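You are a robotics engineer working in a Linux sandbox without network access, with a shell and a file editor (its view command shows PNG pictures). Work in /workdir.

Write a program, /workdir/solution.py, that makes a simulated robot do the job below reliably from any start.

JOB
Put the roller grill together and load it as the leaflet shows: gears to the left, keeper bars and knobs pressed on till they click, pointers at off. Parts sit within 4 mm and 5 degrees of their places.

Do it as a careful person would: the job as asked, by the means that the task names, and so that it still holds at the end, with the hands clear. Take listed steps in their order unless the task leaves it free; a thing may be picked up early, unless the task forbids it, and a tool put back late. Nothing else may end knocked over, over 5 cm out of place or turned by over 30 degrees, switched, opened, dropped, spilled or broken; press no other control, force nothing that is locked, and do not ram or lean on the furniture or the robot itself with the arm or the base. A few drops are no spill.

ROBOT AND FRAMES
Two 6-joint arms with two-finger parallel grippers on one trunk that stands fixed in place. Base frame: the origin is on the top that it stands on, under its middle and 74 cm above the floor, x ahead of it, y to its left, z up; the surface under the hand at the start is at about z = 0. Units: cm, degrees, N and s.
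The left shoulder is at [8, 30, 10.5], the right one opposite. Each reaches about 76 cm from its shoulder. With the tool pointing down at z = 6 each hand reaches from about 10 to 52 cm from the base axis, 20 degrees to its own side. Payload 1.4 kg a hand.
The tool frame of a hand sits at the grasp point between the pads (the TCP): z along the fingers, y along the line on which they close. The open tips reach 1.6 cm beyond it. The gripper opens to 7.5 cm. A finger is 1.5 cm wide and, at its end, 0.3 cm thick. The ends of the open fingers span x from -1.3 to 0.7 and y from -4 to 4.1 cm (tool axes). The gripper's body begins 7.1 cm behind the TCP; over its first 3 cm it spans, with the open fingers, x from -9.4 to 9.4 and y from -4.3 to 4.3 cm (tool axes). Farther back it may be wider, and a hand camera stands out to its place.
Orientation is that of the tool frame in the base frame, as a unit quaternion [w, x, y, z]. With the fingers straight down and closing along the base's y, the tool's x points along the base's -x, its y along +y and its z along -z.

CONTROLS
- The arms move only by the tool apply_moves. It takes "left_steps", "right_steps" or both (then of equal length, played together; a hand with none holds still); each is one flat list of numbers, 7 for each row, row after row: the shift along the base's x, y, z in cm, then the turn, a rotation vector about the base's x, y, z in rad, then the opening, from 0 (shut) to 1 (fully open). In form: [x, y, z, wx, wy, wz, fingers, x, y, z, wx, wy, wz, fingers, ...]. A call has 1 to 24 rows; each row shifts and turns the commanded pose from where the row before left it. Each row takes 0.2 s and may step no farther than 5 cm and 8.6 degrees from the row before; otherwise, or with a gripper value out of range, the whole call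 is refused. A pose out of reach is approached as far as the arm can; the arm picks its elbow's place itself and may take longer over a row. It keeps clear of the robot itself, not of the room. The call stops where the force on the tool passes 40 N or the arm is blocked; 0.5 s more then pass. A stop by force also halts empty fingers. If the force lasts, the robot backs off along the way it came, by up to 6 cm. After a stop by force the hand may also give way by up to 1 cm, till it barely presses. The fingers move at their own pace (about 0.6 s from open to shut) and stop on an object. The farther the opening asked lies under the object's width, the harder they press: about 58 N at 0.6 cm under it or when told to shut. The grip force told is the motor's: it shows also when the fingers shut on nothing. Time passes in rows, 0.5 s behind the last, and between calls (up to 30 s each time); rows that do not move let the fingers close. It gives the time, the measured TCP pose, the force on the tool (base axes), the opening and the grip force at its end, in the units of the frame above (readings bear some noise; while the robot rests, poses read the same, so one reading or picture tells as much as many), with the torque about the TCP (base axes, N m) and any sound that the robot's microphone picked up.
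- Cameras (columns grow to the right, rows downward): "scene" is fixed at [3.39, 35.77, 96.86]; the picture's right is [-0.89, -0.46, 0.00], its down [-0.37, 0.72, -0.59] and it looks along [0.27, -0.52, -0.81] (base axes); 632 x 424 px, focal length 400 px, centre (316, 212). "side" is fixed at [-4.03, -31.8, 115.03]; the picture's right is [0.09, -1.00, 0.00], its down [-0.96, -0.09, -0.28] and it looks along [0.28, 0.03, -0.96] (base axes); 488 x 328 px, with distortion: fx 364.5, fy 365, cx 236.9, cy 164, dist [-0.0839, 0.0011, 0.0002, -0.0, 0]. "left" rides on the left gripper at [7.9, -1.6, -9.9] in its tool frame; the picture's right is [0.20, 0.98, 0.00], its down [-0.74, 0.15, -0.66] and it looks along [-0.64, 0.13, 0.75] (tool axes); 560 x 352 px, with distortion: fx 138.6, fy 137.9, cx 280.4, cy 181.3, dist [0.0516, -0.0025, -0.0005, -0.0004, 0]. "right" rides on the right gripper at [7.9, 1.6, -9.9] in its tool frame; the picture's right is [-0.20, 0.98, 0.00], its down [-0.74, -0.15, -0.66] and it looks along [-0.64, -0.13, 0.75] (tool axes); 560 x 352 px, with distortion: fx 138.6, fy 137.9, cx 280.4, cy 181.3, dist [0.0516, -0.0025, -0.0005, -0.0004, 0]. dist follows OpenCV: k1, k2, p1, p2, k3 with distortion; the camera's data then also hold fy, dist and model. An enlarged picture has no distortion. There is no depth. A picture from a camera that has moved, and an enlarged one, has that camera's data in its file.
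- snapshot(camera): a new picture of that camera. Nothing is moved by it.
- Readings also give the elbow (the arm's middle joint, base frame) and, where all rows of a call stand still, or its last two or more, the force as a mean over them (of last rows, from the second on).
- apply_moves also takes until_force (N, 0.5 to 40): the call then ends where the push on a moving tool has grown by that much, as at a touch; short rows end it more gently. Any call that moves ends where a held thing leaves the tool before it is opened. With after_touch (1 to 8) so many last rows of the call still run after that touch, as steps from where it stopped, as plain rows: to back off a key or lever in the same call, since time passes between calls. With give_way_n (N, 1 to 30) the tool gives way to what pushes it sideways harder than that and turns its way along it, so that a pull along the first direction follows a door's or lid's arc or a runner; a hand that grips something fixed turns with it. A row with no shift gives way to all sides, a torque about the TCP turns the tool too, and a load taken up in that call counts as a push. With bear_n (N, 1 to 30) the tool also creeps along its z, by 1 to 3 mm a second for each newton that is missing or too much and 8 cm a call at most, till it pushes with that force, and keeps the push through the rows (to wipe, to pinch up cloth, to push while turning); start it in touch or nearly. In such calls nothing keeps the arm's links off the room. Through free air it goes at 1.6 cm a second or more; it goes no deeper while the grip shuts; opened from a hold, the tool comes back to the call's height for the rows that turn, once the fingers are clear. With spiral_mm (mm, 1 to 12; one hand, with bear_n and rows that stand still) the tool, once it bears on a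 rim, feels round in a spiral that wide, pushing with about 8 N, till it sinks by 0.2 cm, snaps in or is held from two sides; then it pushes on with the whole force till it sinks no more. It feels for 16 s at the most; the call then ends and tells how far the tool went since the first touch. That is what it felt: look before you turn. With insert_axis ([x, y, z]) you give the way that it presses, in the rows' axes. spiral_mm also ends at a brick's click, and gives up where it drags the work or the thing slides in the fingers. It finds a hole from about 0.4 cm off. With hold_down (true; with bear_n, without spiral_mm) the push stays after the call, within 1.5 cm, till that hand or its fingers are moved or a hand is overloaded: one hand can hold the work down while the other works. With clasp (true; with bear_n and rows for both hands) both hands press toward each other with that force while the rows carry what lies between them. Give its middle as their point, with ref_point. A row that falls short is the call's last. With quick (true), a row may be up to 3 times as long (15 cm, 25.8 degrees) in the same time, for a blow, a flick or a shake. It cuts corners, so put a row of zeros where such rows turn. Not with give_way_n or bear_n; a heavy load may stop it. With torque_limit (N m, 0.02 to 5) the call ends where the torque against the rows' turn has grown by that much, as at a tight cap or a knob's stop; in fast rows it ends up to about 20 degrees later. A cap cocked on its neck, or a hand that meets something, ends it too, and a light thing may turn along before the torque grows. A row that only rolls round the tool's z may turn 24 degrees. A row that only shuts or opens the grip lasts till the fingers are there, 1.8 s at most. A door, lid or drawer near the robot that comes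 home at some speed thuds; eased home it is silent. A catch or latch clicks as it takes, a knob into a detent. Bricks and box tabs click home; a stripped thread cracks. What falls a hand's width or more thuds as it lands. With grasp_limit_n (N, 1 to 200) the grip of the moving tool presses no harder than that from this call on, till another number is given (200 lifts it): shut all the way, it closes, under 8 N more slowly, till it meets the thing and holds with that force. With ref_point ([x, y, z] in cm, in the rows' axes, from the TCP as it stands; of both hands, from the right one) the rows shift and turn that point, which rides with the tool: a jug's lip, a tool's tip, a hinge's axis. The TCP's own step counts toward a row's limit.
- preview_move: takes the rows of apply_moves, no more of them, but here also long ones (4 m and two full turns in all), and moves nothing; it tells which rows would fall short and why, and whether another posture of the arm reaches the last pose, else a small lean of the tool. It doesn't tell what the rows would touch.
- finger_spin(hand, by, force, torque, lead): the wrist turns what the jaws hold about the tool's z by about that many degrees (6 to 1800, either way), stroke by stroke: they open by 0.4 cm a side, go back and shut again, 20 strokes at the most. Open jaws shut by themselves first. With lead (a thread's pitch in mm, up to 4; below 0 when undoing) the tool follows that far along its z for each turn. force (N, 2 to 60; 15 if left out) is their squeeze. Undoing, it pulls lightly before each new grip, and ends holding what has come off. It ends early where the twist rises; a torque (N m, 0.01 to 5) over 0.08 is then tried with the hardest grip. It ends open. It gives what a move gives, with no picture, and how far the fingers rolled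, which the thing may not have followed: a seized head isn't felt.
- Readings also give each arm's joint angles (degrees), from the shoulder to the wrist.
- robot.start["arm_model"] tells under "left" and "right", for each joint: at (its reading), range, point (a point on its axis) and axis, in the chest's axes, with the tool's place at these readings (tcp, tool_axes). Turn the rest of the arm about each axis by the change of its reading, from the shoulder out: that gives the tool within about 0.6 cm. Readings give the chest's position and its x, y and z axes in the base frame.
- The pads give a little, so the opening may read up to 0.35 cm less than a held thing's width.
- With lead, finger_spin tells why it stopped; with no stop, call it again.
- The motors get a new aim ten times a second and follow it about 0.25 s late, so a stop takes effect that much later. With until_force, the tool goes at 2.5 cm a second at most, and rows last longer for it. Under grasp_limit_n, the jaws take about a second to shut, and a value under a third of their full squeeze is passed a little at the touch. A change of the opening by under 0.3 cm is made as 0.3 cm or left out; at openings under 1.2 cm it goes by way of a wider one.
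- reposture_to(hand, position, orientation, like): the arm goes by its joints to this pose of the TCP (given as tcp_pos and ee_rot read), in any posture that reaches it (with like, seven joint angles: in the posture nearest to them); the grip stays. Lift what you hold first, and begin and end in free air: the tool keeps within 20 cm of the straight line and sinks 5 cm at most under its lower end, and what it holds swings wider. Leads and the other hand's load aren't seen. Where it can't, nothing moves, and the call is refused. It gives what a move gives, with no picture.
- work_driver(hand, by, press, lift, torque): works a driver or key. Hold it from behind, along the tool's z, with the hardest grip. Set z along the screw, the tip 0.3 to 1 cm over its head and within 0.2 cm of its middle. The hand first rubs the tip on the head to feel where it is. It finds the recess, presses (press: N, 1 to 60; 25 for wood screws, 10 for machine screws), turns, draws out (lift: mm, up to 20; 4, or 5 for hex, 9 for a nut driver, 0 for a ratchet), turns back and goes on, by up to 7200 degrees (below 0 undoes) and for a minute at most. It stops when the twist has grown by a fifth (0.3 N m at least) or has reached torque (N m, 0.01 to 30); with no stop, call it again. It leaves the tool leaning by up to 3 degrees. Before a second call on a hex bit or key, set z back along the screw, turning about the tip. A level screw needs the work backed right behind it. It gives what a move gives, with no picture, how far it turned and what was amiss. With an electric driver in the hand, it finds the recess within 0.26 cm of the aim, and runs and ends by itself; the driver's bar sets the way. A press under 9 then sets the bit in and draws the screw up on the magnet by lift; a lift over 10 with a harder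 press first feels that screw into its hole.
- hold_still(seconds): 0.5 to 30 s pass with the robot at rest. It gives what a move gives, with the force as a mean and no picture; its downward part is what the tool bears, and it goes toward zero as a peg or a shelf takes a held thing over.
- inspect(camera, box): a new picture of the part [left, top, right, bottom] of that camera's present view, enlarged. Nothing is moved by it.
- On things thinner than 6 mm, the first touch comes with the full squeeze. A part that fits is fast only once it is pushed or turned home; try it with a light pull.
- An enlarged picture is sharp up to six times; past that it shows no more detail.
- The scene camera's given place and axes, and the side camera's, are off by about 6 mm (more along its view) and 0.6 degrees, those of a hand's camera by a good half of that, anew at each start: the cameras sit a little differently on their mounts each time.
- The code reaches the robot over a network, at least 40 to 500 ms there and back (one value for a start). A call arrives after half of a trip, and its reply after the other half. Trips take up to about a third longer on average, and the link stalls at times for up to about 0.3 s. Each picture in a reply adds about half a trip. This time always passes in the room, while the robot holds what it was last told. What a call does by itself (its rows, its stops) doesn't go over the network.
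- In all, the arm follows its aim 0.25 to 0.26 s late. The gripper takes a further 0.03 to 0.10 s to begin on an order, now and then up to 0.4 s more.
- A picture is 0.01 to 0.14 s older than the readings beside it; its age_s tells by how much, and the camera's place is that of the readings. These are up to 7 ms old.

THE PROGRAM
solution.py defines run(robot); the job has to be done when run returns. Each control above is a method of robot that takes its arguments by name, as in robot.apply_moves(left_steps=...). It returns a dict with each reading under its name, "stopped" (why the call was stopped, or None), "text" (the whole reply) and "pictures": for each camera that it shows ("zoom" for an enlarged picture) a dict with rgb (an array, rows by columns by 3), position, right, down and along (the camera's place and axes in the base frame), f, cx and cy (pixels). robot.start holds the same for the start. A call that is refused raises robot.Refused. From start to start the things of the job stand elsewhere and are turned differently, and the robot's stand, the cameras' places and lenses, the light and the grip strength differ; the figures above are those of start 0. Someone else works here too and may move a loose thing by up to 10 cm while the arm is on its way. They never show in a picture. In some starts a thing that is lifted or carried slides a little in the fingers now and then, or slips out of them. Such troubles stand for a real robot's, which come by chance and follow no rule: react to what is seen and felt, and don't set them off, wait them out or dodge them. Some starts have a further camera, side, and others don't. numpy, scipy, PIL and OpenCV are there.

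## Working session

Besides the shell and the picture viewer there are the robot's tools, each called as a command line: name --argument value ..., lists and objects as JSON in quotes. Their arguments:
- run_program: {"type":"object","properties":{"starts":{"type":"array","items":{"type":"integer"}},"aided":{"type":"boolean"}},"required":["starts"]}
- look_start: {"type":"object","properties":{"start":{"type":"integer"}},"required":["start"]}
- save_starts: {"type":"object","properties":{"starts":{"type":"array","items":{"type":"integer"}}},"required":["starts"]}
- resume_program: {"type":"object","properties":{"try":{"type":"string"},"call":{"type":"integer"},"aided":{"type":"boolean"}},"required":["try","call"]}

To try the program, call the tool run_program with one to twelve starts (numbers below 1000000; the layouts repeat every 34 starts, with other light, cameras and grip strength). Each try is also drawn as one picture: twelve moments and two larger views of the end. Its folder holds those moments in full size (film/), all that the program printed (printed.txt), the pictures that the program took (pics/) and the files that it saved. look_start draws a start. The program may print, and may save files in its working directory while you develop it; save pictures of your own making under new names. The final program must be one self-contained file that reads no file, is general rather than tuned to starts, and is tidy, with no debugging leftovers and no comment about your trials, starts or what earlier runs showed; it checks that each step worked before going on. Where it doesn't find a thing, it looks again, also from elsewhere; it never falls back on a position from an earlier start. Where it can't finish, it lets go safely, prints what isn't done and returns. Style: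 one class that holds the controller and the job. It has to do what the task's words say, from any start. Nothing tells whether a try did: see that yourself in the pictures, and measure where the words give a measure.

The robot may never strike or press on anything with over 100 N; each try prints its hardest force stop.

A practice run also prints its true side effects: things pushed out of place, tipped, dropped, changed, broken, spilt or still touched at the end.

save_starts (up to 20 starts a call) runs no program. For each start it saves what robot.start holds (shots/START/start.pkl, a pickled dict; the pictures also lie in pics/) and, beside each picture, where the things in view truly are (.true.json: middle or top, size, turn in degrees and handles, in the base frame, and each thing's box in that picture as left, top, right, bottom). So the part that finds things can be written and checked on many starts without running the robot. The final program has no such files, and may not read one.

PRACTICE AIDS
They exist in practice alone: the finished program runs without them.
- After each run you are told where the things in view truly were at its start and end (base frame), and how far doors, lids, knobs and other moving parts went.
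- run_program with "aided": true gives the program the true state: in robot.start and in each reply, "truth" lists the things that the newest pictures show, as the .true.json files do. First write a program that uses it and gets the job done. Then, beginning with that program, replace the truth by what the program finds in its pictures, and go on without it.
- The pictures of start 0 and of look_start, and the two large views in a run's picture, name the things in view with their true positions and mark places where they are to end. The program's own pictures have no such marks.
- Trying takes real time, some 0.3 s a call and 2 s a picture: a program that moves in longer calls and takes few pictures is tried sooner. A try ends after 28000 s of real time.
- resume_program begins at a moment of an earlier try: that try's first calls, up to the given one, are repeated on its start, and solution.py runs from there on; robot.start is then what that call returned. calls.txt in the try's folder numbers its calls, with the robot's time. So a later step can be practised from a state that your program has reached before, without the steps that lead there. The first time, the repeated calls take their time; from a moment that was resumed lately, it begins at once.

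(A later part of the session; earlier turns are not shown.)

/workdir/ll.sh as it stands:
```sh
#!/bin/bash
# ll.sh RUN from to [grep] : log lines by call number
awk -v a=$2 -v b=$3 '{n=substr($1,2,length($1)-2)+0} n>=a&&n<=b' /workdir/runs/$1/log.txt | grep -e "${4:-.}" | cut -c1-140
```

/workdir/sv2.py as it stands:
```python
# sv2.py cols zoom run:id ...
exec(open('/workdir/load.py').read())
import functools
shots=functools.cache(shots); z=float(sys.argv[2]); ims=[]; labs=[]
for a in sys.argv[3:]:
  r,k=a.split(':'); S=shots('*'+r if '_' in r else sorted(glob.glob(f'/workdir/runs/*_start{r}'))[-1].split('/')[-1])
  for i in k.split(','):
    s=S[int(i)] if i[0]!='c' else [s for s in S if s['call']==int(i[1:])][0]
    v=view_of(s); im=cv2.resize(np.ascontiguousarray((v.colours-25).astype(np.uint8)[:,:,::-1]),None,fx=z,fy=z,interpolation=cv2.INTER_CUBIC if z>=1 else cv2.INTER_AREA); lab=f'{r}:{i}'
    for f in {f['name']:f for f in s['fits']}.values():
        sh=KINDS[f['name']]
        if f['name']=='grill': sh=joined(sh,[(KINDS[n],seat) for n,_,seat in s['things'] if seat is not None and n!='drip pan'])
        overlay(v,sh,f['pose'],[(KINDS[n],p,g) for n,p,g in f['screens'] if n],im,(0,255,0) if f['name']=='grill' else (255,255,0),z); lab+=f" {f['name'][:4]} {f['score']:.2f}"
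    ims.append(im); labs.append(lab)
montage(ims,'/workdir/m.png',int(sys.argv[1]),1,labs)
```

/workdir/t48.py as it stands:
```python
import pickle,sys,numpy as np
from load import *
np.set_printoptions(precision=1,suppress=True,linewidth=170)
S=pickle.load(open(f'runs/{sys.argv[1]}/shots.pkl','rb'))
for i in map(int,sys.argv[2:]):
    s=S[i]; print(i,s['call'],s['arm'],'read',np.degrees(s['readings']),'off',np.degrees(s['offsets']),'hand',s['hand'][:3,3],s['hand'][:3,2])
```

run_program --starts '[48,49,50,52,53,65,38,43,34,61]'

```text
start 48: the program ran to its end; ended at 1464 s after 908 calls; force stops 0; side effects: none; picture: runs/040_start48/film.png
truly, at the start (base frame, cm): roller grill middle [38.4, 22.6, 5.6], turned -91.0 degrees; drip pan middle [19.6, -6.1, 1.2], turned 89.0 degrees; steel roller middle [18.8, 46.1, 1.4], turned -113.0 degrees; steel roller middle [31.4, 53.5, 2.7], turned -94.0 degrees; steel roller middle [36.2, 53.2, 2.7], turned -94.0 degrees; steel roller middle [41.0, 52.8, 2.7], turned -94.0 degrees; steel roller middle [45.8, 52.5, 2.7], turned -94.0 degrees; bratwurst middle [37.8, -2.4, 1.1], turned 75.0 degrees; bratwurst middle [52.5, -8.3, 2.1], turned 0.0 degrees; bratwurst middle [33.1, -25.5, 1.1], turned 164.0 degrees; bratwurst middle [54.7, -24.6, 1.1], turned 160.0 degrees; keeper bar middle [32.5, -19.8, 0.7], turned -90.0 degrees; dial knob middle [56.9, 47.6, 1.0], turned 150.0 degrees; keeper bar middle [25.4, -35.0, 0.7], turned 102.0 degrees; dial knob middle [61.3, 54.8, 1.0], turned -56.0 degrees; roller rest middle [36.2, 53.2, 1.4], turned -94.0 degrees
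truly, at the end (base frame, cm): roller grill middle [38.4, 22.6, 5.6], turned -91.0 degrees; drip pan middle [37.4, 18.7, 2.4], turned -91.0 degrees; steel roller middle [45.6, 18.7, 7.8], turned -91.0 degrees; steel roller middle [42.0, 18.6, 7.8], turned -91.0 degrees; steel roller middle [38.4, 19.0, 7.8], turned -91.0 degrees; steel roller middle [34.7, 18.8, 7.8], turned -91.0 degrees; steel roller middle [31.1, 18.9, 7.8], turned -91.0 degrees; bratwurst middle [43.8, 18.7, 9.3], turned -91.0 degrees; bratwurst middle [32.9, 18.8, 9.3], turned -91.0 degrees; bratwurst middle [40.2, 18.8, 9.4], turned 89.0 degrees; bratwurst middle [36.6, 19.1, 9.3], turned -91.0 degrees; keeper bar middle [38.5, 29.1, 10.7], turned -91.0 degrees; dial knob middle [34.4, 33.7, 11.0], turned -91.0 degrees; keeper bar middle [38.2, 8.5, 10.7], turned 89.0 degrees; dial knob middle [44.0, 33.6, 11.0], turned -89.0 degrees; roller rest middle [36.2, 53.2, 1.4], turned -94.0 degrees

start 49: the program ran to its end; ended at 1238 s after 809 calls; force stops 0; side effects: none; picture: runs/040_start49/film.png
truly, at the start (base frame, cm): roller grill middle [37.6, -20.4, 5.6], turned -87.0 degrees; drip pan middle [31.6, -46.8, 1.2], turned -90.0 degrees; steel roller middle [19.0, 12.6, 2.7], turned -89.0 degrees; steel roller middle [23.8, 12.7, 2.7], turned -89.0 degrees; steel roller middle [28.6, 12.7, 2.7], turned -89.0 degrees; steel roller middle [33.4, 12.8, 2.7], turned -89.0 degrees; steel roller middle [38.2, 12.9, 2.7], turned -89.0 degrees; bratwurst middle [52.9, -42.8, 2.1], turned 26.0 degrees; bratwurst middle [54.9, -46.7, 2.1], turned 26.0 degrees; bratwurst middle [25.4, -73.5, 1.1], turned -22.0 degrees; bratwurst middle [54.1, -63.8, 1.1],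 turned 161.0 degrees; keeper bar middle [32.5, -59.8, 0.7], turned -90.0 degrees; dial knob middle [47.4, 18.5, 1.0], turned -58.0 degrees; keeper bar middle [27.4, -64.5, 0.7], turned -97.0 degrees; dial knob middle [60.3, 19.0, 1.0], turned 140.0 degrees; roller rest middle [28.6, 12.7, 1.4], turned -89.0 degrees
truly, at the end (base frame, cm): roller grill middle [37.6, -20.4, 5.6], turned -87.0 degrees; drip pan middle [37.1, -24.1, 2.4], turned -87.0 degrees; steel roller middle [45.0, -23.7, 7.8], turned -87.0 degrees; steel roller middle [41.4, -23.8, 7.8], turned -87.0 degrees; steel roller middle [37.8, -24.0, 7.8], turned -87.0 degrees; steel roller middle [34.2, -24.2, 7.8], turned -87.0 degrees; steel roller middle [30.6, -24.4, 7.8], turned -87.0 degrees; bratwurst middle [39.7, -24.0, 9.4], turned 93.0 degrees; bratwurst middle [36.0, -24.1, 9.3], turned 93.0 degrees; bratwurst middle [43.2, -24.1, 9.4], turned 93.0 degrees; bratwurst middle [32.4, -24.4, 9.4], turned 93.0 degrees; keeper bar middle [37.3, -13.9, 10.7], turned -87.0 degrees; dial knob middle [42.5, -9.1, 11.0], turned -88.0 degrees; keeper bar middle [38.3, -34.4, 10.7], turned -87.0 degrees; dial knob middle [32.9, -9.6, 11.0], turned -88.0 degrees; sausage board middle [55.9, -48.7, 1.1], turned 26.0 degrees

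start 50: the program ran to its end; ended at 1241 s after 701 calls; force stops 0; side effects: none; picture: runs/040_start50/film.png
truly, at the start (base frame, cm): roller grill middle [36.7, 0.6, 5.6], turned -84.0 degrees; drip pan middle [28.8, -27.1, 1.2], turned -92.0 degrees; steel roller middle [17.7, 24.3, 1.4], turned 93.0 degrees; steel roller middle [30.3, 30.1, 2.7], turned -84.0 degrees; steel roller middle [35.0, 30.6, 2.7], turned -84.0 degrees; steel roller middle [39.8, 31.2, 2.7], turned -84.0 degrees; steel roller middle [44.6, 31.7, 2.7], turned -84.0 degrees; bratwurst middle [50.9, -22.5, 2.1], turned 3.0 degrees; bratwurst middle [51.2, -26.9, 2.1], turned 3.0 degrees; bratwurst middle [51.4, -31.3, 2.1], turned 3.0 degrees; bratwurst middle [53.0, -47.6, 1.1], turned 140.0 degrees; keeper bar middle [28.9, -41.4, 0.7], turned -86.0 degrees; dial knob middle [54.6, 28.7, 1.0], turned -90.0 degrees; keeper bar middle [32.8, -47.8, 0.7], turned 77.0 degrees; dial knob middle [56.9, 36.0, 1.0], turned 87.0 degrees; roller rest middle [35.0, 30.6, 1.4], turned -84.0 degrees
truly, at the end (base frame, cm): roller grill middle [36.7, 0.6, 5.6], turned -84.0 degrees; drip pan middle [36.3, -3.3, 2.4], turned -84.0 degrees; steel roller middle [29.9, -4.1, 7.8], turned -84.0 degrees; steel roller middle [40.6, -3.0, 7.8], turned -84.0 degrees; steel roller middle [44.2, -2.6, 7.8], turned -84.0 degrees; steel roller middle [37.1, -3.3, 7.8], turned -84.0 degrees; steel roller middle [33.4, -3.7, 7.8], turned -84.0 degrees; bratwurst middle [35.3, -3.4, 9.3], turned 96.0 degrees; bratwurst middle [42.4, -2.8, 9.3], turned 96.0 degrees; bratwurst middle [38.8, -3.1, 9.4], turned 96.0 degrees; bratwurst middle [31.6, -3.7, 9.4], turned -84.0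 degrees; keeper bar middle [38.0, -13.5, 10.7], turned -84.0 degrees; dial knob middle [40.9, 12.0, 11.0], turned -84.0 degrees; keeper bar middle [36.0, 7.0, 10.7], turned 96.0 degrees; dial knob middle [31.4, 11.1, 11.0], turned -84.0 degrees; roller rest middle [35.0, 30.6, 1.4], turned -84.0 degrees

start 52: the program ran to its end; ended at 1301 s after 758 calls; force stops 0; side effects: none; picture: runs/040_start52/film.png
truly, at the start (base frame, cm): roller grill middle [34.1, 11.1, 5.6], turned -99.0 degrees; drip pan middle [30.0, -16.5, 1.2], turned -88.0 degrees; steel roller middle [17.3, 44.7, 1.7], turned -52.0 degrees; steel roller middle [29.4, 41.6, 2.7], turned -84.0 degrees; steel roller middle [34.2, 42.1, 2.7], turned -84.0 degrees; steel roller middle [38.9, 42.6, 2.7], turned -84.0 degrees; steel roller middle [43.7, 43.1, 2.7], turned -84.0 degrees; bratwurst middle [43.0, -12.6, 1.1], turned 75.0 degrees; bratwurst middle [61.6, -17.2, 1.7], turned -2.0 degrees; bratwurst middle [56.3, -32.7, 1.1], turned -2.0 degrees; bratwurst middle [54.3, -26.1, 2.1], turned 3.0 degrees; keeper bar middle [36.1, -33.9, 0.7], turned -87.0 degrees; dial knob middle [54.8, 40.5, 1.0], turned 69.0 degrees; keeper bar middle [44.4, -41.0, 0.7], turned -105.0 degrees; dial knob middle [52.3, 46.4, 1.0], turned 114.0 degrees; sausage board middle [53.9, -19.5, 1.1], turned 3.0 degrees
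truly, at the end (base frame, cm): roller grill middle [26.8, 12.5, 5.6], turned -94.0 degrees; drip pan middle [25.6, 8.9, 2.4], turned -94.0 degrees; steel roller middle [33.7, 8.2, 7.8], turned -94.0 degrees; steel roller middle [19.3, 9.3, 7.8], turned -94.0 degrees; steel roller middle [22.9, 8.9, 7.8], turned -94.0 degrees; steel roller middle [26.4, 8.8, 7.8], turned -94.0 degrees; steel roller middle [30.1, 8.5, 7.8], turned -94.0 degrees; bratwurst middle [24.6, 8.9, 9.4], turned 86.0 degrees; bratwurst middle [21.1, 9.4, 9.3], turned 86.0 degrees; bratwurst middle [31.9, 8.3, 9.3], turned 86.0 degrees; bratwurst middle [28.2, 8.8, 9.3], turned 86.0 degrees; keeper bar middle [25.6, -1.5, 10.7], turned -94.0 degrees; dial knob middle [23.4, 23.8, 11.0], turned -92.0 degrees; keeper bar middle [27.3, 19.0, 10.7], turned -94.0 degrees; dial knob middle [33.0, 23.1, 11.0], turned -94.0 degrees; roller rest middle [34.2, 42.1, 1.4], turned -84.0 degrees

start 53: the program ran to its end; ended at 1250 s after 729 calls; force stops 0; side effects: none; picture: runs/040_start53/film.png
truly, at the start (base frame, cm): roller grill middle [33.9, -9.7, 5.6], turned -97.0 degrees; drip pan middle [31.6, -36.8, 1.2], turned -90.0 degrees; steel roller middle [21.5, 20.3, 2.7], turned -78.0 degrees; steel roller middle [26.2, 21.3, 2.7], turned -78.0 degrees; steel roller middle [30.9, 22.3, 2.7], turned -78.0 degrees; steel roller middle [35.6, 23.3, 2.7], turned -78.0 degrees; steel roller middle [40.3, 24.3, 2.7], turned -78.0 degrees; bratwurst middle [54.5, -32.7, 2.1], turned -4.0 degrees; bratwurst middle [54.3, -37.1, 2.1], turned -4.0 degrees; bratwurst middle [54.0, -41.5, 2.1], turned -4.0 degrees; bratwurst middle [60.8, -53.1, 1.1], turned 2.0 degrees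; keeper bar middle [24.1, -49.4, 0.7], turned -93.0 degrees; dial knob middle [51.6, 22.6, 1.0], turned -122.0 degrees; keeper bar middle [34.2, -59.1, 0.7], turned -75.0 degrees; dial knob middle [65.1, 28.7, 1.0], turned 63.0 degrees; roller rest middle [30.9, 22.3, 1.4], turned -78.0 degrees
truly, at the end (base frame, cm): roller grill middle [33.9, -9.7, 5.6], turned -97.0 degrees; drip pan middle [32.8, -13.4, 2.4], turned -97.0 degrees; steel roller middle [40.6, -14.5, 7.8], turned -97.0 degrees; steel roller middle [37.1, -14.1, 7.8], turned -97.0 degrees; steel roller middle [29.9, -13.0, 7.8], turned -97.0 degrees; steel roller middle [33.5, -13.6, 7.8], turned -97.0 degrees; steel roller middle [26.3, -12.7, 7.8], turned -97.0 degrees; bratwurst middle [31.7, -13.3, 9.4], turned 83.0 degrees; bratwurst middle [38.9, -14.2, 9.3], turned 83.0 degrees; bratwurst middle [35.3, -13.6, 9.4], turned 83.0 degrees; bratwurst middle [28.1, -12.8, 9.3], turned 83.0 degrees; keeper bar middle [34.7, -3.2, 10.7], turned -97.0 degrees; dial knob middle [40.6, 0.6, 11.0], turned -97.0 degrees; keeper bar middle [32.2, -23.7, 10.7], turned -97.0 degrees; dial knob middle [31.1, 1.7, 11.0], turned -99.0 degrees; roller rest middle [31.2, 22.4, 1.4], turned -78.0 degrees

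start 65: the program ran to its end; ended at 1561 s after 1011 calls; force stops 0; side effects: none; picture: runs/040_start65/film.png
truly, at the start (base frame, cm): roller grill middle [33.7, 21.3, 5.6], turned -87.0 degrees; drip pan middle [24.3, -7.1, 1.2], turned 86.0 degrees; steel roller middle [6.7, 45.6, 1.4], turned -37.0 degrees; steel roller middle [22.5, 49.4, 2.7], turned -80.0 degrees; steel roller middle [27.2, 50.3, 2.7], turned -80.0 degrees; steel roller middle [32.0, 51.1, 2.7], turned -80.0 degrees; steel roller middle [36.7, 52.0, 2.7], turned -80.0 degrees; bratwurst middle [52.6, -3.0, 2.1], turned -1.0 degrees; bratwurst middle [55.3, -27.4, 1.1], turned -151.0 degrees; bratwurst middle [52.5, -11.8, 2.1], turned -1.0 degrees; bratwurst middle [63.7, -5.2, 1.1], turned 98.0 degrees; keeper bar middle [31.1, -21.2, 0.7], turned -88.0 degrees; dial knob middle [62.6, 55.3, 1.0], turned -179.0 degrees; keeper bar middle [33.2, -30.8, 0.7], turned -61.0 degrees; dial knob middle [60.3, 61.3, 1.0], turned 127.0 degrees; roller rest middle [27.2, 50.3, 1.4], turned -80.0 degrees
truly, at the end (base frame, cm): roller grill middle [33.7, 21.3, 5.6], turned -87.0 degrees; drip pan middle [33.1, 17.5, 2.4], turned -87.0 degrees; steel roller middle [37.5, 17.8, 7.8], turned -87.0 degrees; steel roller middle [33.9, 17.5, 7.8], turned -87.0 degrees; steel roller middle [30.3, 17.3, 7.8], turned -87.0 degrees; steel roller middle [41.1, 17.9, 7.8], turned -87.0 degrees; steel roller middle [26.7, 17.0, 7.8], turned -87.0 degrees; bratwurst middle [39.3, 18.1, 9.4], turned -87.0 degrees; bratwurst middle [35.7, 17.7, 9.3], turned -87.0 degrees; bratwurst middle [32.1, 17.6, 9.4], turned 93.0 degrees; bratwurst middle [28.5, 17.6, 9.3], turned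 93.0 degrees; keeper bar middle [33.3, 27.8, 10.7], turned -87.0 degrees; dial knob middle [38.4, 32.6, 11.0], turned -85.0 degrees; keeper bar middle [34.5, 7.2, 10.7], turned -87.0 degrees; dial knob middle [28.8, 32.0, 11.0], turned -86.0 degrees; roller rest middle [27.2, 50.3, 1.4], turned -80.0 degrees

start 38: the program ran to its end; ended at 955 s after 687 calls; force stops 0; side effects: none; picture: runs/040_start38/film.png
truly, at the start (base frame, cm): roller grill middle [37.2, -4.1, 5.6], turned -98.0 degrees; drip pan middle [25.2, -32.5, 1.2], turned -94.0 degrees; steel roller middle [26.2, 25.5, 2.7], turned -74.0 degrees; steel roller middle [30.9, 26.8, 2.7], turned -74.0 degrees; steel roller middle [35.5, 28.0, 2.7], turned -74.0 degrees; steel roller middle [40.1, 29.3, 2.7], turned -74.0 degrees; steel roller middle [44.7, 30.6, 2.7], turned -74.0 degrees; bratwurst middle [53.7, -30.5, 2.1], turned -3.0 degrees; bratwurst middle [60.2, -52.0, 1.1], turned 47.0 degrees; bratwurst middle [53.2, -39.3, 2.1], turned -3.0 degrees; bratwurst middle [48.3, -48.1, 1.5], turned 113.0 degrees; keeper bar middle [28.2, -45.7, 0.7], turned -88.0 degrees; dial knob middle [53.8, 32.8, 1.0], turned -141.0 degrees; keeper bar middle [32.1, -52.7, 0.7], turned -90.0 degrees; dial knob middle [55.6, 43.7, 1.0], turned 45.0 degrees; roller rest middle [35.5, 28.0, 1.4], turned -74.0 degrees
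truly, at the end (base frame, cm): roller grill middle [37.2, -4.1, 5.6], turned -98.0 degrees; drip pan middle [35.9, -7.7, 2.4], turned -98.0 degrees; steel roller middle [40.2, -8.4, 7.8], turned -98.0 degrees; steel roller middle [43.8, -8.9, 7.8], turned -98.0 degrees; steel roller middle [36.6, -8.0, 7.8], turned -98.0 degrees; steel roller middle [33.1, -7.3, 7.8], turned -98.0 degrees; steel roller middle [29.5, -6.6, 7.8], turned -98.0 degrees; bratwurst middle [42.0, -8.7, 9.4], turned 82.0 degrees; bratwurst middle [31.3, -6.8, 9.4], turned 82.0 degrees; bratwurst middle [38.4, -8.1, 9.3], turned 82.0 degrees; bratwurst middle [34.8, -7.5, 9.4], turned -98.0 degrees; keeper bar middle [35.2, -18.0, 10.7], turned -98.0 degrees; dial knob middle [44.1, 6.1, 11.0], turned -98.0 degrees; keeper bar middle [38.1, 2.4, 10.7], turned -98.0 degrees; dial knob middle [34.6, 7.4, 11.0], turned -98.0 degrees; roller rest middle [35.6, 28.1, 1.4], turned -75.0 degrees

start 43: the program ran to its end; ended at 1343 s after 836 calls; force stops 0; side effects: none; picture: runs/040_start43/film.png
truly, at the start (base frame, cm): roller grill middle [34.6, -3.8, 5.6], turned -98.0 degrees; drip pan middle [29.7, -32.3, 1.2], turned -89.0 degrees; steel roller middle [15.0, 29.6, 1.4], turned -98.0 degrees; steel roller middle [28.2, 25.9, 2.7], turned -94.0 degrees; steel roller middle [33.0, 25.5, 2.7], turned -94.0 degrees; steel roller middle [37.8, 25.2, 2.7], turned -94.0 degrees; steel roller middle [42.5, 24.8, 2.7], turned -94.0 degrees; bratwurst middle [49.4, -28.7, 2.1], turned 9.0 degrees; bratwurst middle [50.6, -55.3, 1.1], turned 165.0 degrees; bratwurst middle [50.7, -37.4, 2.1], turned 9.0 degrees; bratwurst middle [54.9, -48.4, 1.1], turned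 -153.0 degrees; keeper bar middle [29.5, -46.2, 0.7], turned -84.0 degrees; dial knob middle [54.1, 31.8, 1.0], turned -117.0 degrees; keeper bar middle [8.5, -52.6, 0.7], turned 54.0 degrees; dial knob middle [60.7, 38.3, 1.0], turned -22.0 degrees; roller rest middle [33.0, 25.5, 1.4], turned -94.0 degrees
truly, at the end (base frame, cm): roller grill middle [34.6, -3.8, 5.6], turned -98.0 degrees; drip pan middle [33.3, -7.4, 2.4], turned -98.0 degrees; steel roller middle [26.9, -6.5, 7.8], turned -98.0 degrees; steel roller middle [37.6, -8.1, 7.8], turned -98.0 degrees; steel roller middle [41.2, -8.6, 7.8], turned -98.0 degrees; steel roller middle [34.0, -7.7, 7.8], turned -98.0 degrees; steel roller middle [30.5, -7.1, 7.8], turned -98.0 degrees; bratwurst middle [32.2, -7.4, 9.4], turned 82.0 degrees; bratwurst middle [35.8, -7.8, 9.3], turned -98.0 degrees; bratwurst middle [39.4, -8.2, 9.3], turned 82.0 degrees; bratwurst middle [28.7, -6.8, 9.3], turned -98.0 degrees; keeper bar middle [35.5, 2.7, 10.7], turned -98.0 degrees; dial knob middle [41.4, 6.4, 11.0], turned -98.0 degrees; keeper bar middle [32.6, -17.7, 10.7], turned 82.0 degrees; dial knob middle [31.9, 7.7, 11.0], turned -98.0 degrees; roller rest middle [33.0, 25.5, 1.4], turned -94.0 degrees

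start 34: the program ran to its end; ended at 927 s after 656 calls; force stops 0; side effects: none; picture: runs/040_start34/film.png
truly, at the start (base frame, cm): roller grill middle [33.8, -18.8, 5.6], turned -89.0 degrees; drip pan middle [32.6, -47.3, 1.2], turned -86.0 degrees; steel roller middle [14.6, 8.5, 2.7], turned -78.0 degrees; steel roller middle [19.3, 9.5, 2.7], turned -78.0 degrees; steel roller middle [23.9, 10.6, 2.7], turned -78.0 degrees; steel roller middle [28.6, 11.6, 2.7], turned -78.0 degrees; steel roller middle [33.3, 12.6, 2.7], turned -78.0 degrees; bratwurst middle [57.6, -45.5, 2.1], turned 13.0 degrees; bratwurst middle [61.0, -57.0, 1.7], turned 120.0 degrees; bratwurst middle [33.0, -74.8, 1.1], turned -20.0 degrees; bratwurst middle [54.2, -69.1, 1.1], turned 164.0 degrees; keeper bar middle [32.7, -60.9, 0.7], turned -88.0 degrees; dial knob middle [47.7, 14.5, 1.0], turned -149.0 degrees; keeper bar middle [31.1, -66.6, 0.7], turned -91.0 degrees; dial knob middle [55.9, 18.4, 1.0], turned -140.0 degrees; roller rest middle [23.9, 10.6, 1.4], turned -78.0 degrees
truly, at the end (base frame, cm): roller grill middle [33.8, -18.8, 5.6], turned -89.0 degrees; drip pan middle [33.0, -22.5, 2.4], turned -89.0 degrees; steel roller middle [41.1, -22.4, 7.8], turned -89.0 degrees; steel roller middle [37.4, -22.4, 7.8], turned -89.0 degrees; steel roller middle [33.9, -22.4, 7.8], turned -89.0 degrees; steel roller middle [26.6, -22.6, 7.8], turned -89.0 degrees; steel roller middle [30.2, -22.5, 7.8], turned -89.0 degrees; bratwurst middle [35.6, -22.4, 9.4], turned 91.0 degrees; bratwurst middle [32.0, -22.6, 9.3], turned -89.0 degrees; bratwurst middle [39.2, -22.5, 9.3], turned 91.0 degrees; bratwurst middle [28.4, -22.8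, 9.4], turned -89.0 degrees; keeper bar middle [33.6, -12.3, 10.7], turned -89.0 degrees; dial knob middle [39.0, -7.7, 11.0], turned -89.0 degrees; keeper bar middle [34.0, -32.9, 10.7], turned -89.0 degrees; dial knob middle [29.4, -7.9, 11.0], turned -89.0 degrees

start 61: the program ran to its end; ended at 1361 s after 897 calls; force stops 0; side effects: none; picture: runs/040_start61/film.png
truly, at the start (base frame, cm): roller grill middle [38.6, -5.0, 5.6], turned -84.0 degrees; drip pan middle [30.5, -32.5, 1.2], turned -86.0 degrees; steel roller middle [22.0, 18.8, 1.4], turned 92.0 degrees; steel roller middle [31.7, 25.0, 2.7], turned -90.0 degrees; steel roller middle [36.5, 25.0, 2.7], turned -90.0 degrees; steel roller middle [41.3, 25.0, 2.7], turned -90.0 degrees; steel roller middle [46.1, 25.0, 2.7], turned -90.0 degrees; bratwurst middle [61.3, -51.6, 1.1], turned 12.0 degrees; bratwurst middle [59.5, -32.7, 2.1], turned -12.0 degrees; bratwurst middle [58.6, -37.0, 2.1], turned -12.0 degrees; bratwurst middle [57.7, -41.3, 2.1], turned -12.0 degrees; keeper bar middle [27.0, -48.2, 0.7], turned -85.0 degrees; dial knob middle [51.9, 28.5, 1.0], turned -171.0 degrees; keeper bar middle [35.7, -57.5, 0.7], turned 77.0 degrees; dial knob middle [55.2, 36.3, 1.0], turned 115.0 degrees; roller rest middle [36.5, 25.0, 1.4], turned -90.0 degrees
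truly, at the end (base frame, cm): roller grill middle [38.6, -5.0, 5.6], turned -84.0 degrees; drip pan middle [38.1, -9.0, 2.4], turned -84.0 degrees; steel roller middle [31.8, -9.5, 7.8], turned -84.0 degrees; steel roller middle [46.2, -8.1, 7.8], turned -84.0 degrees; steel roller middle [42.6, -8.5, 7.8], turned -84.0 degrees; steel roller middle [39.0, -8.8, 7.8], turned -84.0 degrees; steel roller middle [35.3, -9.2, 7.8], turned -84.0 degrees; bratwurst middle [33.6, -9.2, 9.4], turned 96.0 degrees; bratwurst middle [40.8, -8.5, 9.4], turned 96.0 degrees; bratwurst middle [44.4, -8.2, 9.3], turned 96.0 degrees; bratwurst middle [37.2, -8.9, 9.3], turned 96.0 degrees; keeper bar middle [40.0, -19.0, 10.7], turned -84.0 degrees; dial knob middle [42.9, 6.5, 11.0], turned -84.0 degrees; keeper bar middle [37.9, 1.5, 10.7], turned 96.0 degrees; dial knob middle [33.3, 5.5, 11.0], turned -85.0 degrees; roller rest middle [36.4, 25.0, 1.4], turned -90.0 degrees
```

```bash
cd /workdir && cp -r src old/src_1330 && ls runs/040_start48 && cat runs/040_start48/printed.txt | head -5; for s in 48 49 50 52 53 65 38 43 34 61; do echo "== $s"; grep -h "SETBACK\|STOP\|GIVEUP\|astray v\|NOTALL\|pop\|SETTLE" runs/040_start$s/log.txt | grep -v "^\[[12]\] SETTLE" | cut -c1-150 | head -20; done; du -sh runs; df -h . | tail -1
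```

```text
calls.txt
film
film.png
log.txt
pics
printed.txt
prof.out
shots.pkl
solution.py
== 48
[361] SETBACK in bring : the keeper bar isn't where it was seen @ fetch grasp sight_loose sight_loose
[456] STOP stopped in row 7 (left hand): the held thing left the tool; the commanded pose is now the measured one
[457] SETTLE [-0.1 0 0 0 0.1 -0.1] time: 736.8|left_tcp_pos: [18.15, 1.0, 5.17]|left_ee_rot: [0.105, 0.391, 0.911, 
[458] SETTLE [0 0 0 0 0 0] time: 737.7|left_tcp_pos: [18.15, 1.0, 5.17]|left_ee_rot: [0.105, 0.391, 0.911, 
[458] SETBACK in bring : the keeper bar slipped out of the fingers @ fetch lift drive send
[642] SETBACK in bring : the knob doesn't sit in its place @ confirm
[742] STOP stopped in row 10 (left hand): the held thing left the tool; the commanded pose is now the measured one
[743] SETTLE [0 0.1 0 -0.1 0 0] time: 1179.0|left_tcp_pos: [49.57, 3.33, 19.71]|left_ee_rot: [0.274, 0.264, 0.91
[744] SETTLE [0 0 0 0 0 0] time: 1179.9|left_tcp_pos: [49.56, 3.33, 19.71]|left_ee_rot: [0.274, 0.264, 0.91
[744] SETBACK in mount : the bratwurst slipped out of the fingers @ mount present hover travel drive send
[749] SETBACK in bring : the bratwurst slipped out of the fingers @ 
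== 49
[122] STOP stopped in row 6 (right hand): the held thing left the tool; the commanded pose is now the measured one
[123] SETTLE [-0.1 0 0 0 0.1 0] time: 285.8|left_tcp_pos: [19.27, 57.79, 24.16]|left_ee_rot: [0.246, -0.516, 0.8
[124] SETTLE [-0.1 0 0 0 0 0] time: 286.7|left_tcp_pos: [19.27, 57.79, 24.16]|left_ee_rot: [0.246, -0.516, 0.8
[124] SETBACK in mount : the drip pan slipped out of the fingers @ mount present hover travel drive send
[130] SETBACK in bring : the drip pan slipped out of the fingers @ 
[367] SETTLE [0.1 0 0 0.1 0.1 0] time: 616.2|left_tcp_pos: [19.27, 57.82, 24.15]|left_ee_rot: [0.246, -0.517, 0.8
[458] TEXT heard: pop
[770] SETBACK in bring : the bratwurst doesn't sit in its place @ confirm
== 50
[414] TEXT heard: pop
[659] SETTLE [0.1 0.1 -0.5 0.3 0.1 0] time: 1172.0|left_tcp_pos: [18.76, 57.87, 24.78]|left_ee_rot: [0.256, -0.494, 0.
== 52
[138] SETTLE [-0.1 -0.3 0.5 -0.3 0.2 0.1] time: 337.5|left_tcp_pos: [21.23, -15.38, 2.49]|left_ee_rot: [0.062, 0.683, 0.72
[140] SETTLE [0 -0.1 -0.2 0.4 0.2 0] time: 339.6|left_tcp_pos: [21.24, -15.54, 2.47]|left_ee_rot: [0.061, 0.683, 0.72
[142] SETTLE [0 -0.3 0 0.2 0.2 0] time: 341.9|left_tcp_pos: [21.21, -15.55, 2.46]|left_ee_rot: [0.061, 0.684, 0.72
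[149] SETBACK in mount : the grill isn't where it was seen @ mount present sight_seat sight_seat sight_grill
[666] SETBACK in bring : the bratwurst isn't where it was seen @ fetch approach sight_loose sight_loose
== 53
[412] SETBACK in bring : the keeper bar isn't where it was seen @ fetch grasp sight_loose sight_loose
== 65
[73] SETTLE [-0.1 -0.1 -0.3 0.1 -0.2 0.2] time: 123.5|left_tcp_pos: [18.84, 58.08, 23.42]|left_ee_rot: [0.23, -0.519, 0.80
[229] SETBACK in bring : the drip pan doesn't sit in its place @ confirm
[545] TEXT heard: pop
[585] TEXT heard: pop
[602] SETBACK in bring : the left arm is at the end of its reach @ fetch grasp steer steer slide
[758] SETBACK in bring : the fingers missed the bratwurst @ fetch grasp
[944] SETBACK in bring : the fingers missed the bratwurst @ fetch grasp
[981] SETBACK in mount : the grill isn't where it was seen @ mount present sight_seat sight_seat sight_grill
== 38
[652] SETTLE [0.1 -0.1 0.1 0.4 0 -0.1] time: 908.1|left_tcp_pos: [19.38, 58.33, 23.95]|left_ee_rot: [0.251, -0.521, 0.8
[662] SETTLE [0 -0.1 -0.1 0.1 0.1 0.1] time: 918.2|left_tcp_pos: [19.38, 58.33, 23.93]|left_ee_rot: [0.251, -0.521, 0.8
== 43
[403] SETTLE [0 0 0 0 0 0] time: 690.4|left_tcp_pos: [18.8, 57.55, 23.39]|left_ee_rot: [0.237, -0.533, 0.79
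[404] SETTLE [-0.1 -0.1 0 -0.1 -0.1 0] time: 691.6|left_tcp_pos: [18.8, 57.55, 23.39]|left_ee_rot: [0.237, -0.533, 0.79
[404] SETBACK in hover : the right arm met something @ travel drive
[405] NOTALLOWED
[406] NOTALLOWED
[407] NOTALLOWED
[408] NOTALLOWED
[409] NOTALLOWED
[410] NOTALLOWED
[411] NOTALLOWED
[412] NOTALLOWED
[413] NOTALLOWED
[416] SETTLE [0 0.1 0 0.1 0 0] time: 698.1|left_tcp_pos: [18.78, 57.54, 23.33]|left_ee_rot: [0.237, -0.533, 0.7
[417] SETTLE [0 0.1 -0.2 0.1 -0.2 0.1] time: 699.1|left_tcp_pos: [18.78, 57.54, 23.33]|left_ee_rot: [0.237, -0.533, 0.7
[417] SETBACK in hover : the right arm met something @ travel drive
[498] TEXT heard: pop
[498] SETBACK in mount : the keeper bar didn't click @ mount press
[531] SETBACK in bring : it can't be found @ fetch approach plan plan
[790] SETTLE [0.2 2.1 1.4 -1.3 0.1 -0.1] time: 1281.7|left_tcp_pos: [19.18, 58.03, 23.47]|left_ee_rot: [0.244, -0.536, 0.
[792] SETTLE [0.1 2.4 1.7 1.2 0.1 -0.2] time: 1283.7|left_tcp_pos: [19.19, 58.03, 23.47]|left_ee_rot: [0.244, -0.536, 0.
== 34
== 61
[132] SETBACK in look_from_above : there is no free way for the left arm @ travel
[152] STOP stopped in row 7 (right hand): the held thing left the tool; the commanded pose is now the measured one
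[153] SETTLE [-0.1 0 0 0.1 0.1 0.1] time: 364.3|left_tcp_pos: [19.22, 57.81, 23.71]|left_ee_rot: [0.241, -0.526, 0.8
[154] SETTLE [0 0 0 0 0 0] time: 365.1|left_tcp_pos: [19.22, 57.81, 23.71]|left_ee_rot: [0.241, -0.526, 0.8
[154] SETBACK in bring : the drip pan slipped out of the fingers @ fetch lift drive send
[471] SETBACK in bring : the keeper bar isn't where it was seen @ fetch grasp sight_loose sight_loose
[490] STOP stopped in row 7 (right hand): the held thing left the tool; the commanded pose is now the measured one
[491] SETTLE [0 0.1 0 0 0 -0.1] time: 807.3|left_tcp_pos: [18.96, 57.14, 23.46]|left_ee_rot: [0.242, -0.524, 0.8
[492] SETTLE [0 0 0 0 0 0] time: 808.1|left_tcp_pos: [18.96, 57.14, 23.46]|left_ee_rot: [0.242, -0.524, 0.8
[492] SETBACK in bring : the keeper bar slipped out of the fingers @ fetch lift drive send
[513] STOP stopped in row 7 (right hand): the held thing left the tool; the commanded pose is now the measured one
[514] SETTLE [0 0 0 0 0 0] time: 839.9|left_tcp_pos: [18.95, 57.14, 23.46]|left_ee_rot: [0.242, -0.524, 0.8
[515] SETTLE [0 0 0 0 0 0] time: 840.6|left_tcp_pos: [18.95, 57.14, 23.46]|left_ee_rot: [0.242, -0.524, 0.8
[515] SETBACK in bring : the keeper bar slipped out of the fingers @ fetch lift drive send
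[778] STOP stopped in row 9 (right hand): the held thing left the tool; the commanded pose is now the measured one
[779] SETTLE [-0.1 0.1 0 0 0 0] time: 1205.8|left_tcp_pos: [19.48, 58.0, 23.42]|left_ee_rot: [0.236, -0.525, 0.8
[780] SETTLE [0 0 0 0 0 0] time: 1206.5|left_tcp_pos: [19.48, 58.0, 23.42]|left_ee_rot: [0.236, -0.525, 0.8
[780] SETBACK in mount : the bratwurst slipped out of the fingers @ mount present hover travel drive send
[785] SETBACK in bring : the bratwurst slipped out of the fingers @ 
8.1G	runs
/dev/vda        252G  9.8G   72G  13% /
```

```bash
cd /workdir && ./ll.sh 040_start43 396 432 | grep -v NOTALL | cut -c1-175 | head -36; echo; ./ll.sh 040_start43 484 535 | cut -c1-175 | head -50
```

```text
[402] TEXT right hand out of reach, : row 14 (row 14: the arm would meet the other arm; short by 0.4 cm and 0.0 degrees)
[403] SETTLE [0 0 0 0 0 0] time: 690.4|left_tcp_pos: [18.8, 57.55, 23.39]|left_ee_rot: [0.237, -0.533, 0.79
[404] SETTLE [-0.1 -0.1 0 -0.1 -0.1 0] time: 691.6|left_tcp_pos: [18.8, 57.55, 23.39]|left_ee_rot: [0.237, -0.533, 0.79
[404] SETBACK in hover : the right arm met something @ travel drive
[404] PLAN roller right 9.11 [14.8 29.8 1.6 -98]
[405] TEXT right hand would fall short: row 15, 16, 17 (row 15: the arm would meet the other arm; short by 0.3 cm and 1.0 degrees; no clear 
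[406] TEXT right hand would fall short: row 16 (row 16: the arm would meet the other arm; short by 0.6 cm and 1.0 degrees; no clear posture 
[407] TEXT right hand would fall short: row 16, 17 (row 16: the arm would meet the other arm; short by 0.3 cm and 0.0 degrees; no clear post
[408] TEXT right hand would fall short: row 15, 16 (row 15: the arm would meet the other arm; short by 0.4 cm and 1.0 degrees; no clear post
[409] TEXT right hand would fall short: row 15, 16, 17 (row 15: the arm would meet the other arm; short by 0.3 cm and 1.0 degrees; no clear 
[410] TEXT right hand would fall short: row 16, 17 (row 16: the arm would meet the other arm; short by 0.7 cm and 1.0 degrees; no clear post
[411] TEXT right hand would fall short: row 14, 15, 16 (row 14: the arm would meet the other arm; short by 0.5 cm and 1.0 degrees; no clear 
[412] TEXT right hand would fall short: row 15, 16, 17 (row 15: the arm would meet the other arm; short by 0.9 cm and 1.0 degrees; no clear 
[413] TEXT right hand would fall short: row 14, 15, 16, 17 (row 14: the arm would meet the other arm; short by 0.6 cm and 1.0 degrees; no cl
[415] TEXT right hand out of reach, : row 3 (row 3: the arm would meet the other arm; short by 0.8 cm and 5.0 degrees)
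[416] SETTLE [0 0.1 0 0.1 0 0] time: 698.1|left_tcp_pos: [18.78, 57.54, 23.33]|left_ee_rot: [0.237, -0.533, 0.7
[417] SETTLE [0 0.1 -0.2 0.1 -0.2 0.1] time: 699.1|left_tcp_pos: [18.78, 57.54, 23.33]|left_ee_rot: [0.237, -0.533, 0.7
[417] SETBACK in hover : the right arm met something @ travel drive
[417] PLAN roller left 9.52 [14.8 29.8 1.6 -98]
[426]  v87 first [0.75] [-0.35 -0.4 0.06 -0 -0.1 0]
[426] PLAN roller left 10.89 [14.4 30.2 1.7 -98]
[430]  v88 first [0.75, 0.7] [-0.09 -0.06 -0.09 0 0 -0]
[431]   steer 1/0.4 [-0.06 0.02 0.16 0.2 -0.6 0.5] z 5.61 F [-0 -1 1] lag [0.2 0.4 0.5 -1.3 -1 0.6]
[432]  v89 roller 0.73/1.00 [0.16 -0.02 -0 -0 -0.5 -0.1]

[485]   steer 2/0.13 [-0.01 0.02 -0.09 -0.8 -0.1 -0.1] z 13.68 F [1 1 -1] lag [0.3 -1.6 0.1 -1.1 1 0.6] q [55 32 -32 76 -16 61]
[489]   steer 4/0.09 [0.02 -0 -0.09 -0.1 -0.3 -0.1] z 13.20 F [0 2 0] lag [0.3 -2.6 0.4 -1.4 1 0.5] q [55 31 -30 74 -17 62]
[490]  v101 keeper 0.73/0.52 [0.01 0 -0.01 0.2 0.4 0.4]
[490]  v101 keeper 0.73/0.52 [0.01 0.01 -0 0.3 0.4 0.5]
[490]  v101 grill 0.76/0.45 [0.01 0.08 0.13 -0 -0 0.1]
[490]  seat [0.01 -0.08 1.13 0.1 -0.4 -0.1]
[491]   steer 1/0.13 [-0.07 0 -0.1 -0.2 -1 -0] z 12.55 F [1 -1 1] lag [0.3 1.3 0 -0.9 -1.1 -0.9]
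[493]   steer 2/0.15 [0.07 0.03 0.01 -0 -2 0.1] z 12.09 F [-2 -2 -0] lag [0.2 1.3 -0.1 -1.4 -0.6 0.7] q [56 33 -29 74 -18 61]
[494]   bear 8 True z 11.56 F [1 1 9]
[495]   bear 13 True z 11.47 F [1 -0 16]
[496]   bear 18 True z 11.24 F [-1 -3 20]
[497] TEXT heard: snap
[497]   bear 23 True z 10.93 F [-0 -2 24]
[498] TEXT heard: pop
[498]   bear 0 True z 11.73 F [-0 0 6]
[498] SETBACK in mount : the keeper bar didn't click @ mount press
[506]  v102 grill 0.80/0.94 [0.26 -0.24 0.07 0 -0.4 -0.2]
[506] GRILL moved [0.29 0.06 -0.11 0.2 -0.2 -0.2]
[506] MOUNT
[513]  v103 keeper 0.74/0.51 [0.03 0.1 -0.02 0.3 -1.1 0.7]
[513]  v103 keeper 0.75/0.52 [0.07 0.12 -0.2 -0.9 -1.1 0.4]
[513]  v103 grill 0.77/0.61 [-0.24 -0.02 -0.04 0 -0 -0]
[513]  seat [0.59 -0.05 5.83 2.6 3.2 0.5]
[514]   steer 1/0.25 [0.11 -0.03 0.09 0.2 0.1 0.1] z 14.30 F [-1 -0 -1] lag [0.3 1.4 -0.3 -0.9 1 0.7]
[515]  v104 keeper 0.73/0.51 [0.02 -0.01 0 -0 0.1 0.5]
[515]  v104 keeper 0.72/0.52 [0.04 -0.04 -0.06 -1.8 0.1 0.2]
[515]  v104 grill 0.76/0.49 [-0.05 -0.1 -0.07 -0.1 0.1 0]
[515]  seat [0.12 0.04 2.4 0.3 1.2 -0.1]
[517]   steer 2/0.13 [-0.07 -0.07 -0.18 -0.4 0.4 0] z 13.63 F [2 1 -1] lag [0.2 -1.9 -0.1 0.6 1.1 0.6] q [55 31 -31 75 -15 61]
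[519]   steer 2/0.09 [-0.02 -0.05 -0.01 -0.6 0 0] z 13.28 F [1 2 -0] lag [0.2 -2 -0.1 -1.2 1.2 0.6]
[520]  v105 keeper 0.75/0.52 [0.04 0.01 -0.04 -0 -1 0.6]
[520]  v105 keeper 0.67/0.52 [-0.26 -0.23 0.76 -1.5 1.9 0.2]
[520]  v105 grill 0.76/0.45 [0.02 0.01 0.2 0 0.1 0.1]
[520]  seat [-0.04 -0.04 1.1 -0.6 -1.2 0]
[522]   steer 2/0.13 [0.09 -0.11 -0.09 -0.5 -0.6 -0.1] z 12.63 F [1 -1 1] lag [0.2 1.2 0.7 1 -1 0.5] q [55 30 -27 72 -15 61]
[523]   steer 1/0.15 [0.08 0.04 0.13 0.1 -1.1 0.1] z 12.28 F [-1 -1 1] lag [0.1 1.6 0.2 -1.5 -0.5 -0.7]
[524]   bear 8 True z 11.64 F [1 1 9]
[525]   bear 13 True z 11.51 F [0 1 16]
[526] TEXT heard: snap
[526]   bear 18 True z 11.28 F [-0 -2 20]
[527]   bear 0 True z 11.73 F [0 -1 2]
[528]   fingers 2.60 -> 2.60 0.00
[529]   fingers 2.60 -> 2.60 0.10
[531]  v106 grill 0.78/0.69 [0.16 -0.07 -0.12 -0.1 -0.2 0]
[531]  v106 keeper 0.72/0.87 [-0.05 -0.03 0.08 -0.7 1.9 -0.2]
[531] CHECK keeper bar [-0.05 -0.03 0.08 -0.7 1.9 -0.2]
[531] SETBACK in bring : it can't be found @ fetch approach plan plan
[535]  v107 grill 0.73/0.97 [-0.19 0.29 0.33 0 0.1 -0.1]
[535] GRILL moved [-0.01 0.36 0.12 0.1 0.2 -0.2]
```

```bash
cd /workdir && ./ll.sh 040_start43 776 800 | cut -c1-175 | head -24; echo; ./ll.sh 040_start52 128 150 | cut -c1-175 | head -24;
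```

```text
[776]   steer 1/0.09 [-0.02 0.01 -0.07 0.5 -0.1 0.1] z 11.65 F [-0 -1 -0] lag [0.3 1.1 0.3 1.3 -0.9 -0.7]
[777]  v170 bratwu 0.82/0.66 [0 0.05 -0.04 0.1 -0.1 0.2]
[777]  v170 grill 0.66/0.41 [0.02 -0.11 -0.03 -0.1 0 0.2]
[777]  seat [-0.05 0.1 1.27 0 -0.2 -0.1]
[778]   steer 1/0.13 [-0.07 -0.04 0.02 -0.1 -0.6 0] z 11.22 F [-1 -0 -0] lag [0.3 1.2 0.2 1.5 0.5 -0.7]
[779]   steer 1/0.15 [0.03 0 0.05 -0.5 -1.5 0.1] z 10.80 F [-0 -1 -1] lag [0.3 1.3 0.2 1.4 -0.9 -0.6]
[780]  v171 bratwu 0.85/0.66 [0.02 -0 0.08 -0.1 -0.5 0.1]
[780]  v171 grill 0.66/0.40 [-0.03 -0.02 0.04 -0 -0 0.1]
[780]  seat [0.08 -0.04 0.43 -0 -1.9 -0.1]
[781]   fingers 3.00 -> 2.96 0.00
[783]  v172 grill 0.73/0.55 [0.23 0.26 -0.06 -0.3 -0.1 -0.4]
[783]  v172 bratwu 0.84/1.00 [0.08 0.02 0.02 0 0.2 -0.1]
[783] CHECK bratwurst [0.08 0.02 0.02 0 0.2 -0.1]
[783] PLAN bratwurst right 1.58 [54.2 -49 1.9 26]
[787]  v173 first [0.85] [-0.42 -0.05 -0.33 0 1 -0.7]
[787] PLAN bratwurst right 1.62 [53.8 -49.2 1.5 26]
[790] SETTLE [0.2 2.1 1.4 -1.3 0.1 -0.1] time: 1281.7|left_tcp_pos: [19.18, 58.03, 23.47]|left_ee_rot: [0.244, -0.536, 0.
[792] SETTLE [0.1 2.4 1.7 1.2 0.1 -0.2] time: 1283.7|left_tcp_pos: [19.19, 58.03, 23.47]|left_ee_rot: [0.244, -0.536, 0.
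[794] SETTLE [0 0.4 -0.4 -0.5 -0.1 -0.2] time: 1285.9|left_tcp_pos: [19.19, 58.04, 23.47]|left_ee_rot: [0.244, -0.536, 0.
[796]  v174 first [0.85] [1 -0.77 0.7 -0 0.3 0]
[796] PLAN bratwurst right 1.79 [55.1 -49.5 2.2 26]

[130]  v30 first [0.72, 0.73, 0.73] [0.02 0.24 0.17 0 0 0.4]
[132]   steer 2/0.4 [0.64 -0.19 0.31 -0 1.9 0] z 3.70 F [3 -5 1] lag [-0.3 -2.8 1.3 0.3 1.2 -0.9] q [-72 54 -45 74 -3 15]
[133]  v31 drip p 0.66/0.89 [-0.05 -0.14 -0.18 -0.6 -0.8 0.1]
[133]  v31 drip p 0.66/0.89 [0 0.01 -0.01 0 -0.2 0]
[133]  v31 drip p 0.66/0.90 [0 0.01 -0.02 -0.4 -0.8 0]
[136]   steer 3/0.2 [0.34 -0.11 -0.32 0.2 2.4 -0.1] z 2.44 F [-1 4 7] lag [-0.2 2.5 1.4 -4.3 -1 -0.8] q [-72 56 -45 74 -3 15]
[138] SETTLE [-0.1 -0.3 0.5 -0.3 0.2 0.1] time: 337.5|left_tcp_pos: [21.23, -15.38, 2.49]|left_ee_rot: [0.062, 0.683, 0.72
[140] SETTLE [0 -0.1 -0.2 0.4 0.2 0] time: 339.6|left_tcp_pos: [21.24, -15.54, 2.47]|left_ee_rot: [0.061, 0.683, 0.72
[142] SETTLE [0 -0.3 0 0.2 0.2 0] time: 341.9|left_tcp_pos: [21.21, -15.55, 2.46]|left_ee_rot: [0.061, 0.684, 0.72
[142]   steer 6/0.15 [-0.47 0.25 -2.07 -0.8 -1.1 -0.1] z 2.55 F [-0 -0 4] lag [0 0.3 0 -0.2 -0.2 0]
[143]   fingers 0.00 -> 2.06 51.80
[145]  v32 drip p 0.65/0.81 [0.17 0.14 0.09 0.5 -1.9 0.8]
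[145] MOUNT
[149]  v33 drip p 0.63/0.84 [-0.12 0.41 0.11 0.5 0.1 0.5]
[149]  v33 drip p 0.64/0.86 [-0.13 0.39 0.19 0.1 0.1 0.4]
[149]  v33 grill 0.26/0.34 [-0.03 0.24 0.07 0.2 -0.1 -0.2]
[149] SETBACK in mount : the grill isn't where it was seen @ mount present sight_seat sight_seat sight_grill
```

```bash
cd /workdir && ./ll.sh 040_start43 796 815 | cut -c1-175 | head -12; python t48.py 040_start43 173 174 175 176; sed -n '787,796p' runs/040_start43/calls.txt; ./ll.sh 040_start52 100 130 | cut -c1-175 | tail -14; python sv2.py 3 0.6 040_start43:173,174,175 040_start52:29,30,31
```

```text
[796]  v174 first [0.85] [1 -0.77 0.7 -0 0.3 0]
[796] PLAN bratwurst right 1.79 [55.1 -49.5 2.2 26]
[802]  v175 first [0.85] [-0.54 0.27 -0.41 0 -0.5 -0.1]
[804]   steer 2/0.4 [0.16 0.21 -0.12 -0 0.2 0] z 6.37 F [4 -1 1] lag [-0.2 -1.6 -0.2 -0.8 -1.2 0.8] q [-19 42 -31 54 2 -47]
[805]  v176 bratwu 0.85/0.87 [-0.56 0.64 -0.21 0.1 -0.4 0.1]
[808]   steer 3/0.2 [0.01 0.09 -0.12 0.4 0 0.1] z 4.51 F [3 -1 0] lag [-0.4 -2.1 0.1 -1.1 0.7 0.8] q [-19 41 -24 48 2 -47]
[811]   steer 3/0.15 [0.38 0.17 -0.07 -0.1 1.2 0.2] z 2.64 F [-1 1 1] lag [-0.2 1.8 -0.6 1.6 -0.8 0.8] q [-19 43 -23 47 2 -48]
[812]   fingers 0.00 -> 2.13 3.00
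[814]  v177 bratwu 0.84/0.66 [-0.21 -0.04 -0.52 0 -0.1 0.5]
[814] MOUNT
173 787 right read [-16.5  44.2 -43.1  64.2  -3.3 -45.8] off [-1.1  0.6  0.6  5.9  1.5  1. ] hand [ 53.7 -48.5  10.5] [ 0.3 -0.1 -1. ]
174 796 right read [-16.7  53.7 -58.3  69.5  -4.2 -45.6] off [-1.1  0.6  0.6  5.9  1.5  1. ] hand [ 55.8 -49.6   9.7] [ 0.3 -0.1 -1. ]
175 802 right read [-18.7  50.1 -52.5  71.3   1.8 -47.5] off [-1.1  0.6  0.6  5.9  1.5  1. ] hand [ 53.6 -49.    9.5] [ 0.2 -0.  -1. ]
176 805 right read [-18.8  42.4 -31.2  54.5   2.1 -47.4] off [-1.1  0.6  0.6  5.9  1.5  1. ] hand [ 53.4 -48.9   6.4] [ 0.3 -0.  -1. ]
787 1279.3 s preview_move
788 1280.7 s apply_moves
789 1281.7 s reposture_to
790 1282.7 s apply_moves
791 1283.7 s reposture_to
792 1284.9 s apply_moves
793 1285.9 s reposture_to
794 1286.1 s preview_move
795 1286.4 s inspect
796 1288.3 s preview_move
[100] survey v23 [56 49 0] missing [0, 0, 0, 0, 1, 0, 0]
[104] survey v24 [21 45 0] missing [0, 0, 0, 0, 1, 0, 0]
[108] survey v25 [27 5 0] missing [0, 0, 0, 0, 1, 0, 0]
[111] survey v26 [58 12 0] missing [0, 0, 0, 0, 1, 0, 0]
[116] survey v27 [25 -25 0] missing [0, 0, 0, 0, 1, 0, 0]
[119] survey v28 [52 -24 0] missing [0, 0, 0, 0, 0, 0, 0]
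[119] FOUND roll[43.5 43.1 2.9 -84]0.83 knob[52.2 46.3 1 114]0.84 knob[54.6 40.4 1 66]0.83 roll[17.1 44.8 2.3 -52]0.78 keep[43.3 -41.7 0.6 7
[119] PLAN drip pan left 0.55 [28.8 -16.4 0.6 -88]
[126]  v29 first [0.71, 0.71, 0.71] [0.97 0.95 -1.13 0 0 -0.8]
[126] PLAN drip pan left 0.69 [29.8 -17.3 -0.6 -89]
[130]  v30 first [0.72, 0.73, 0.73] [0.02 0.24 0.17 0 0 0.4]
```

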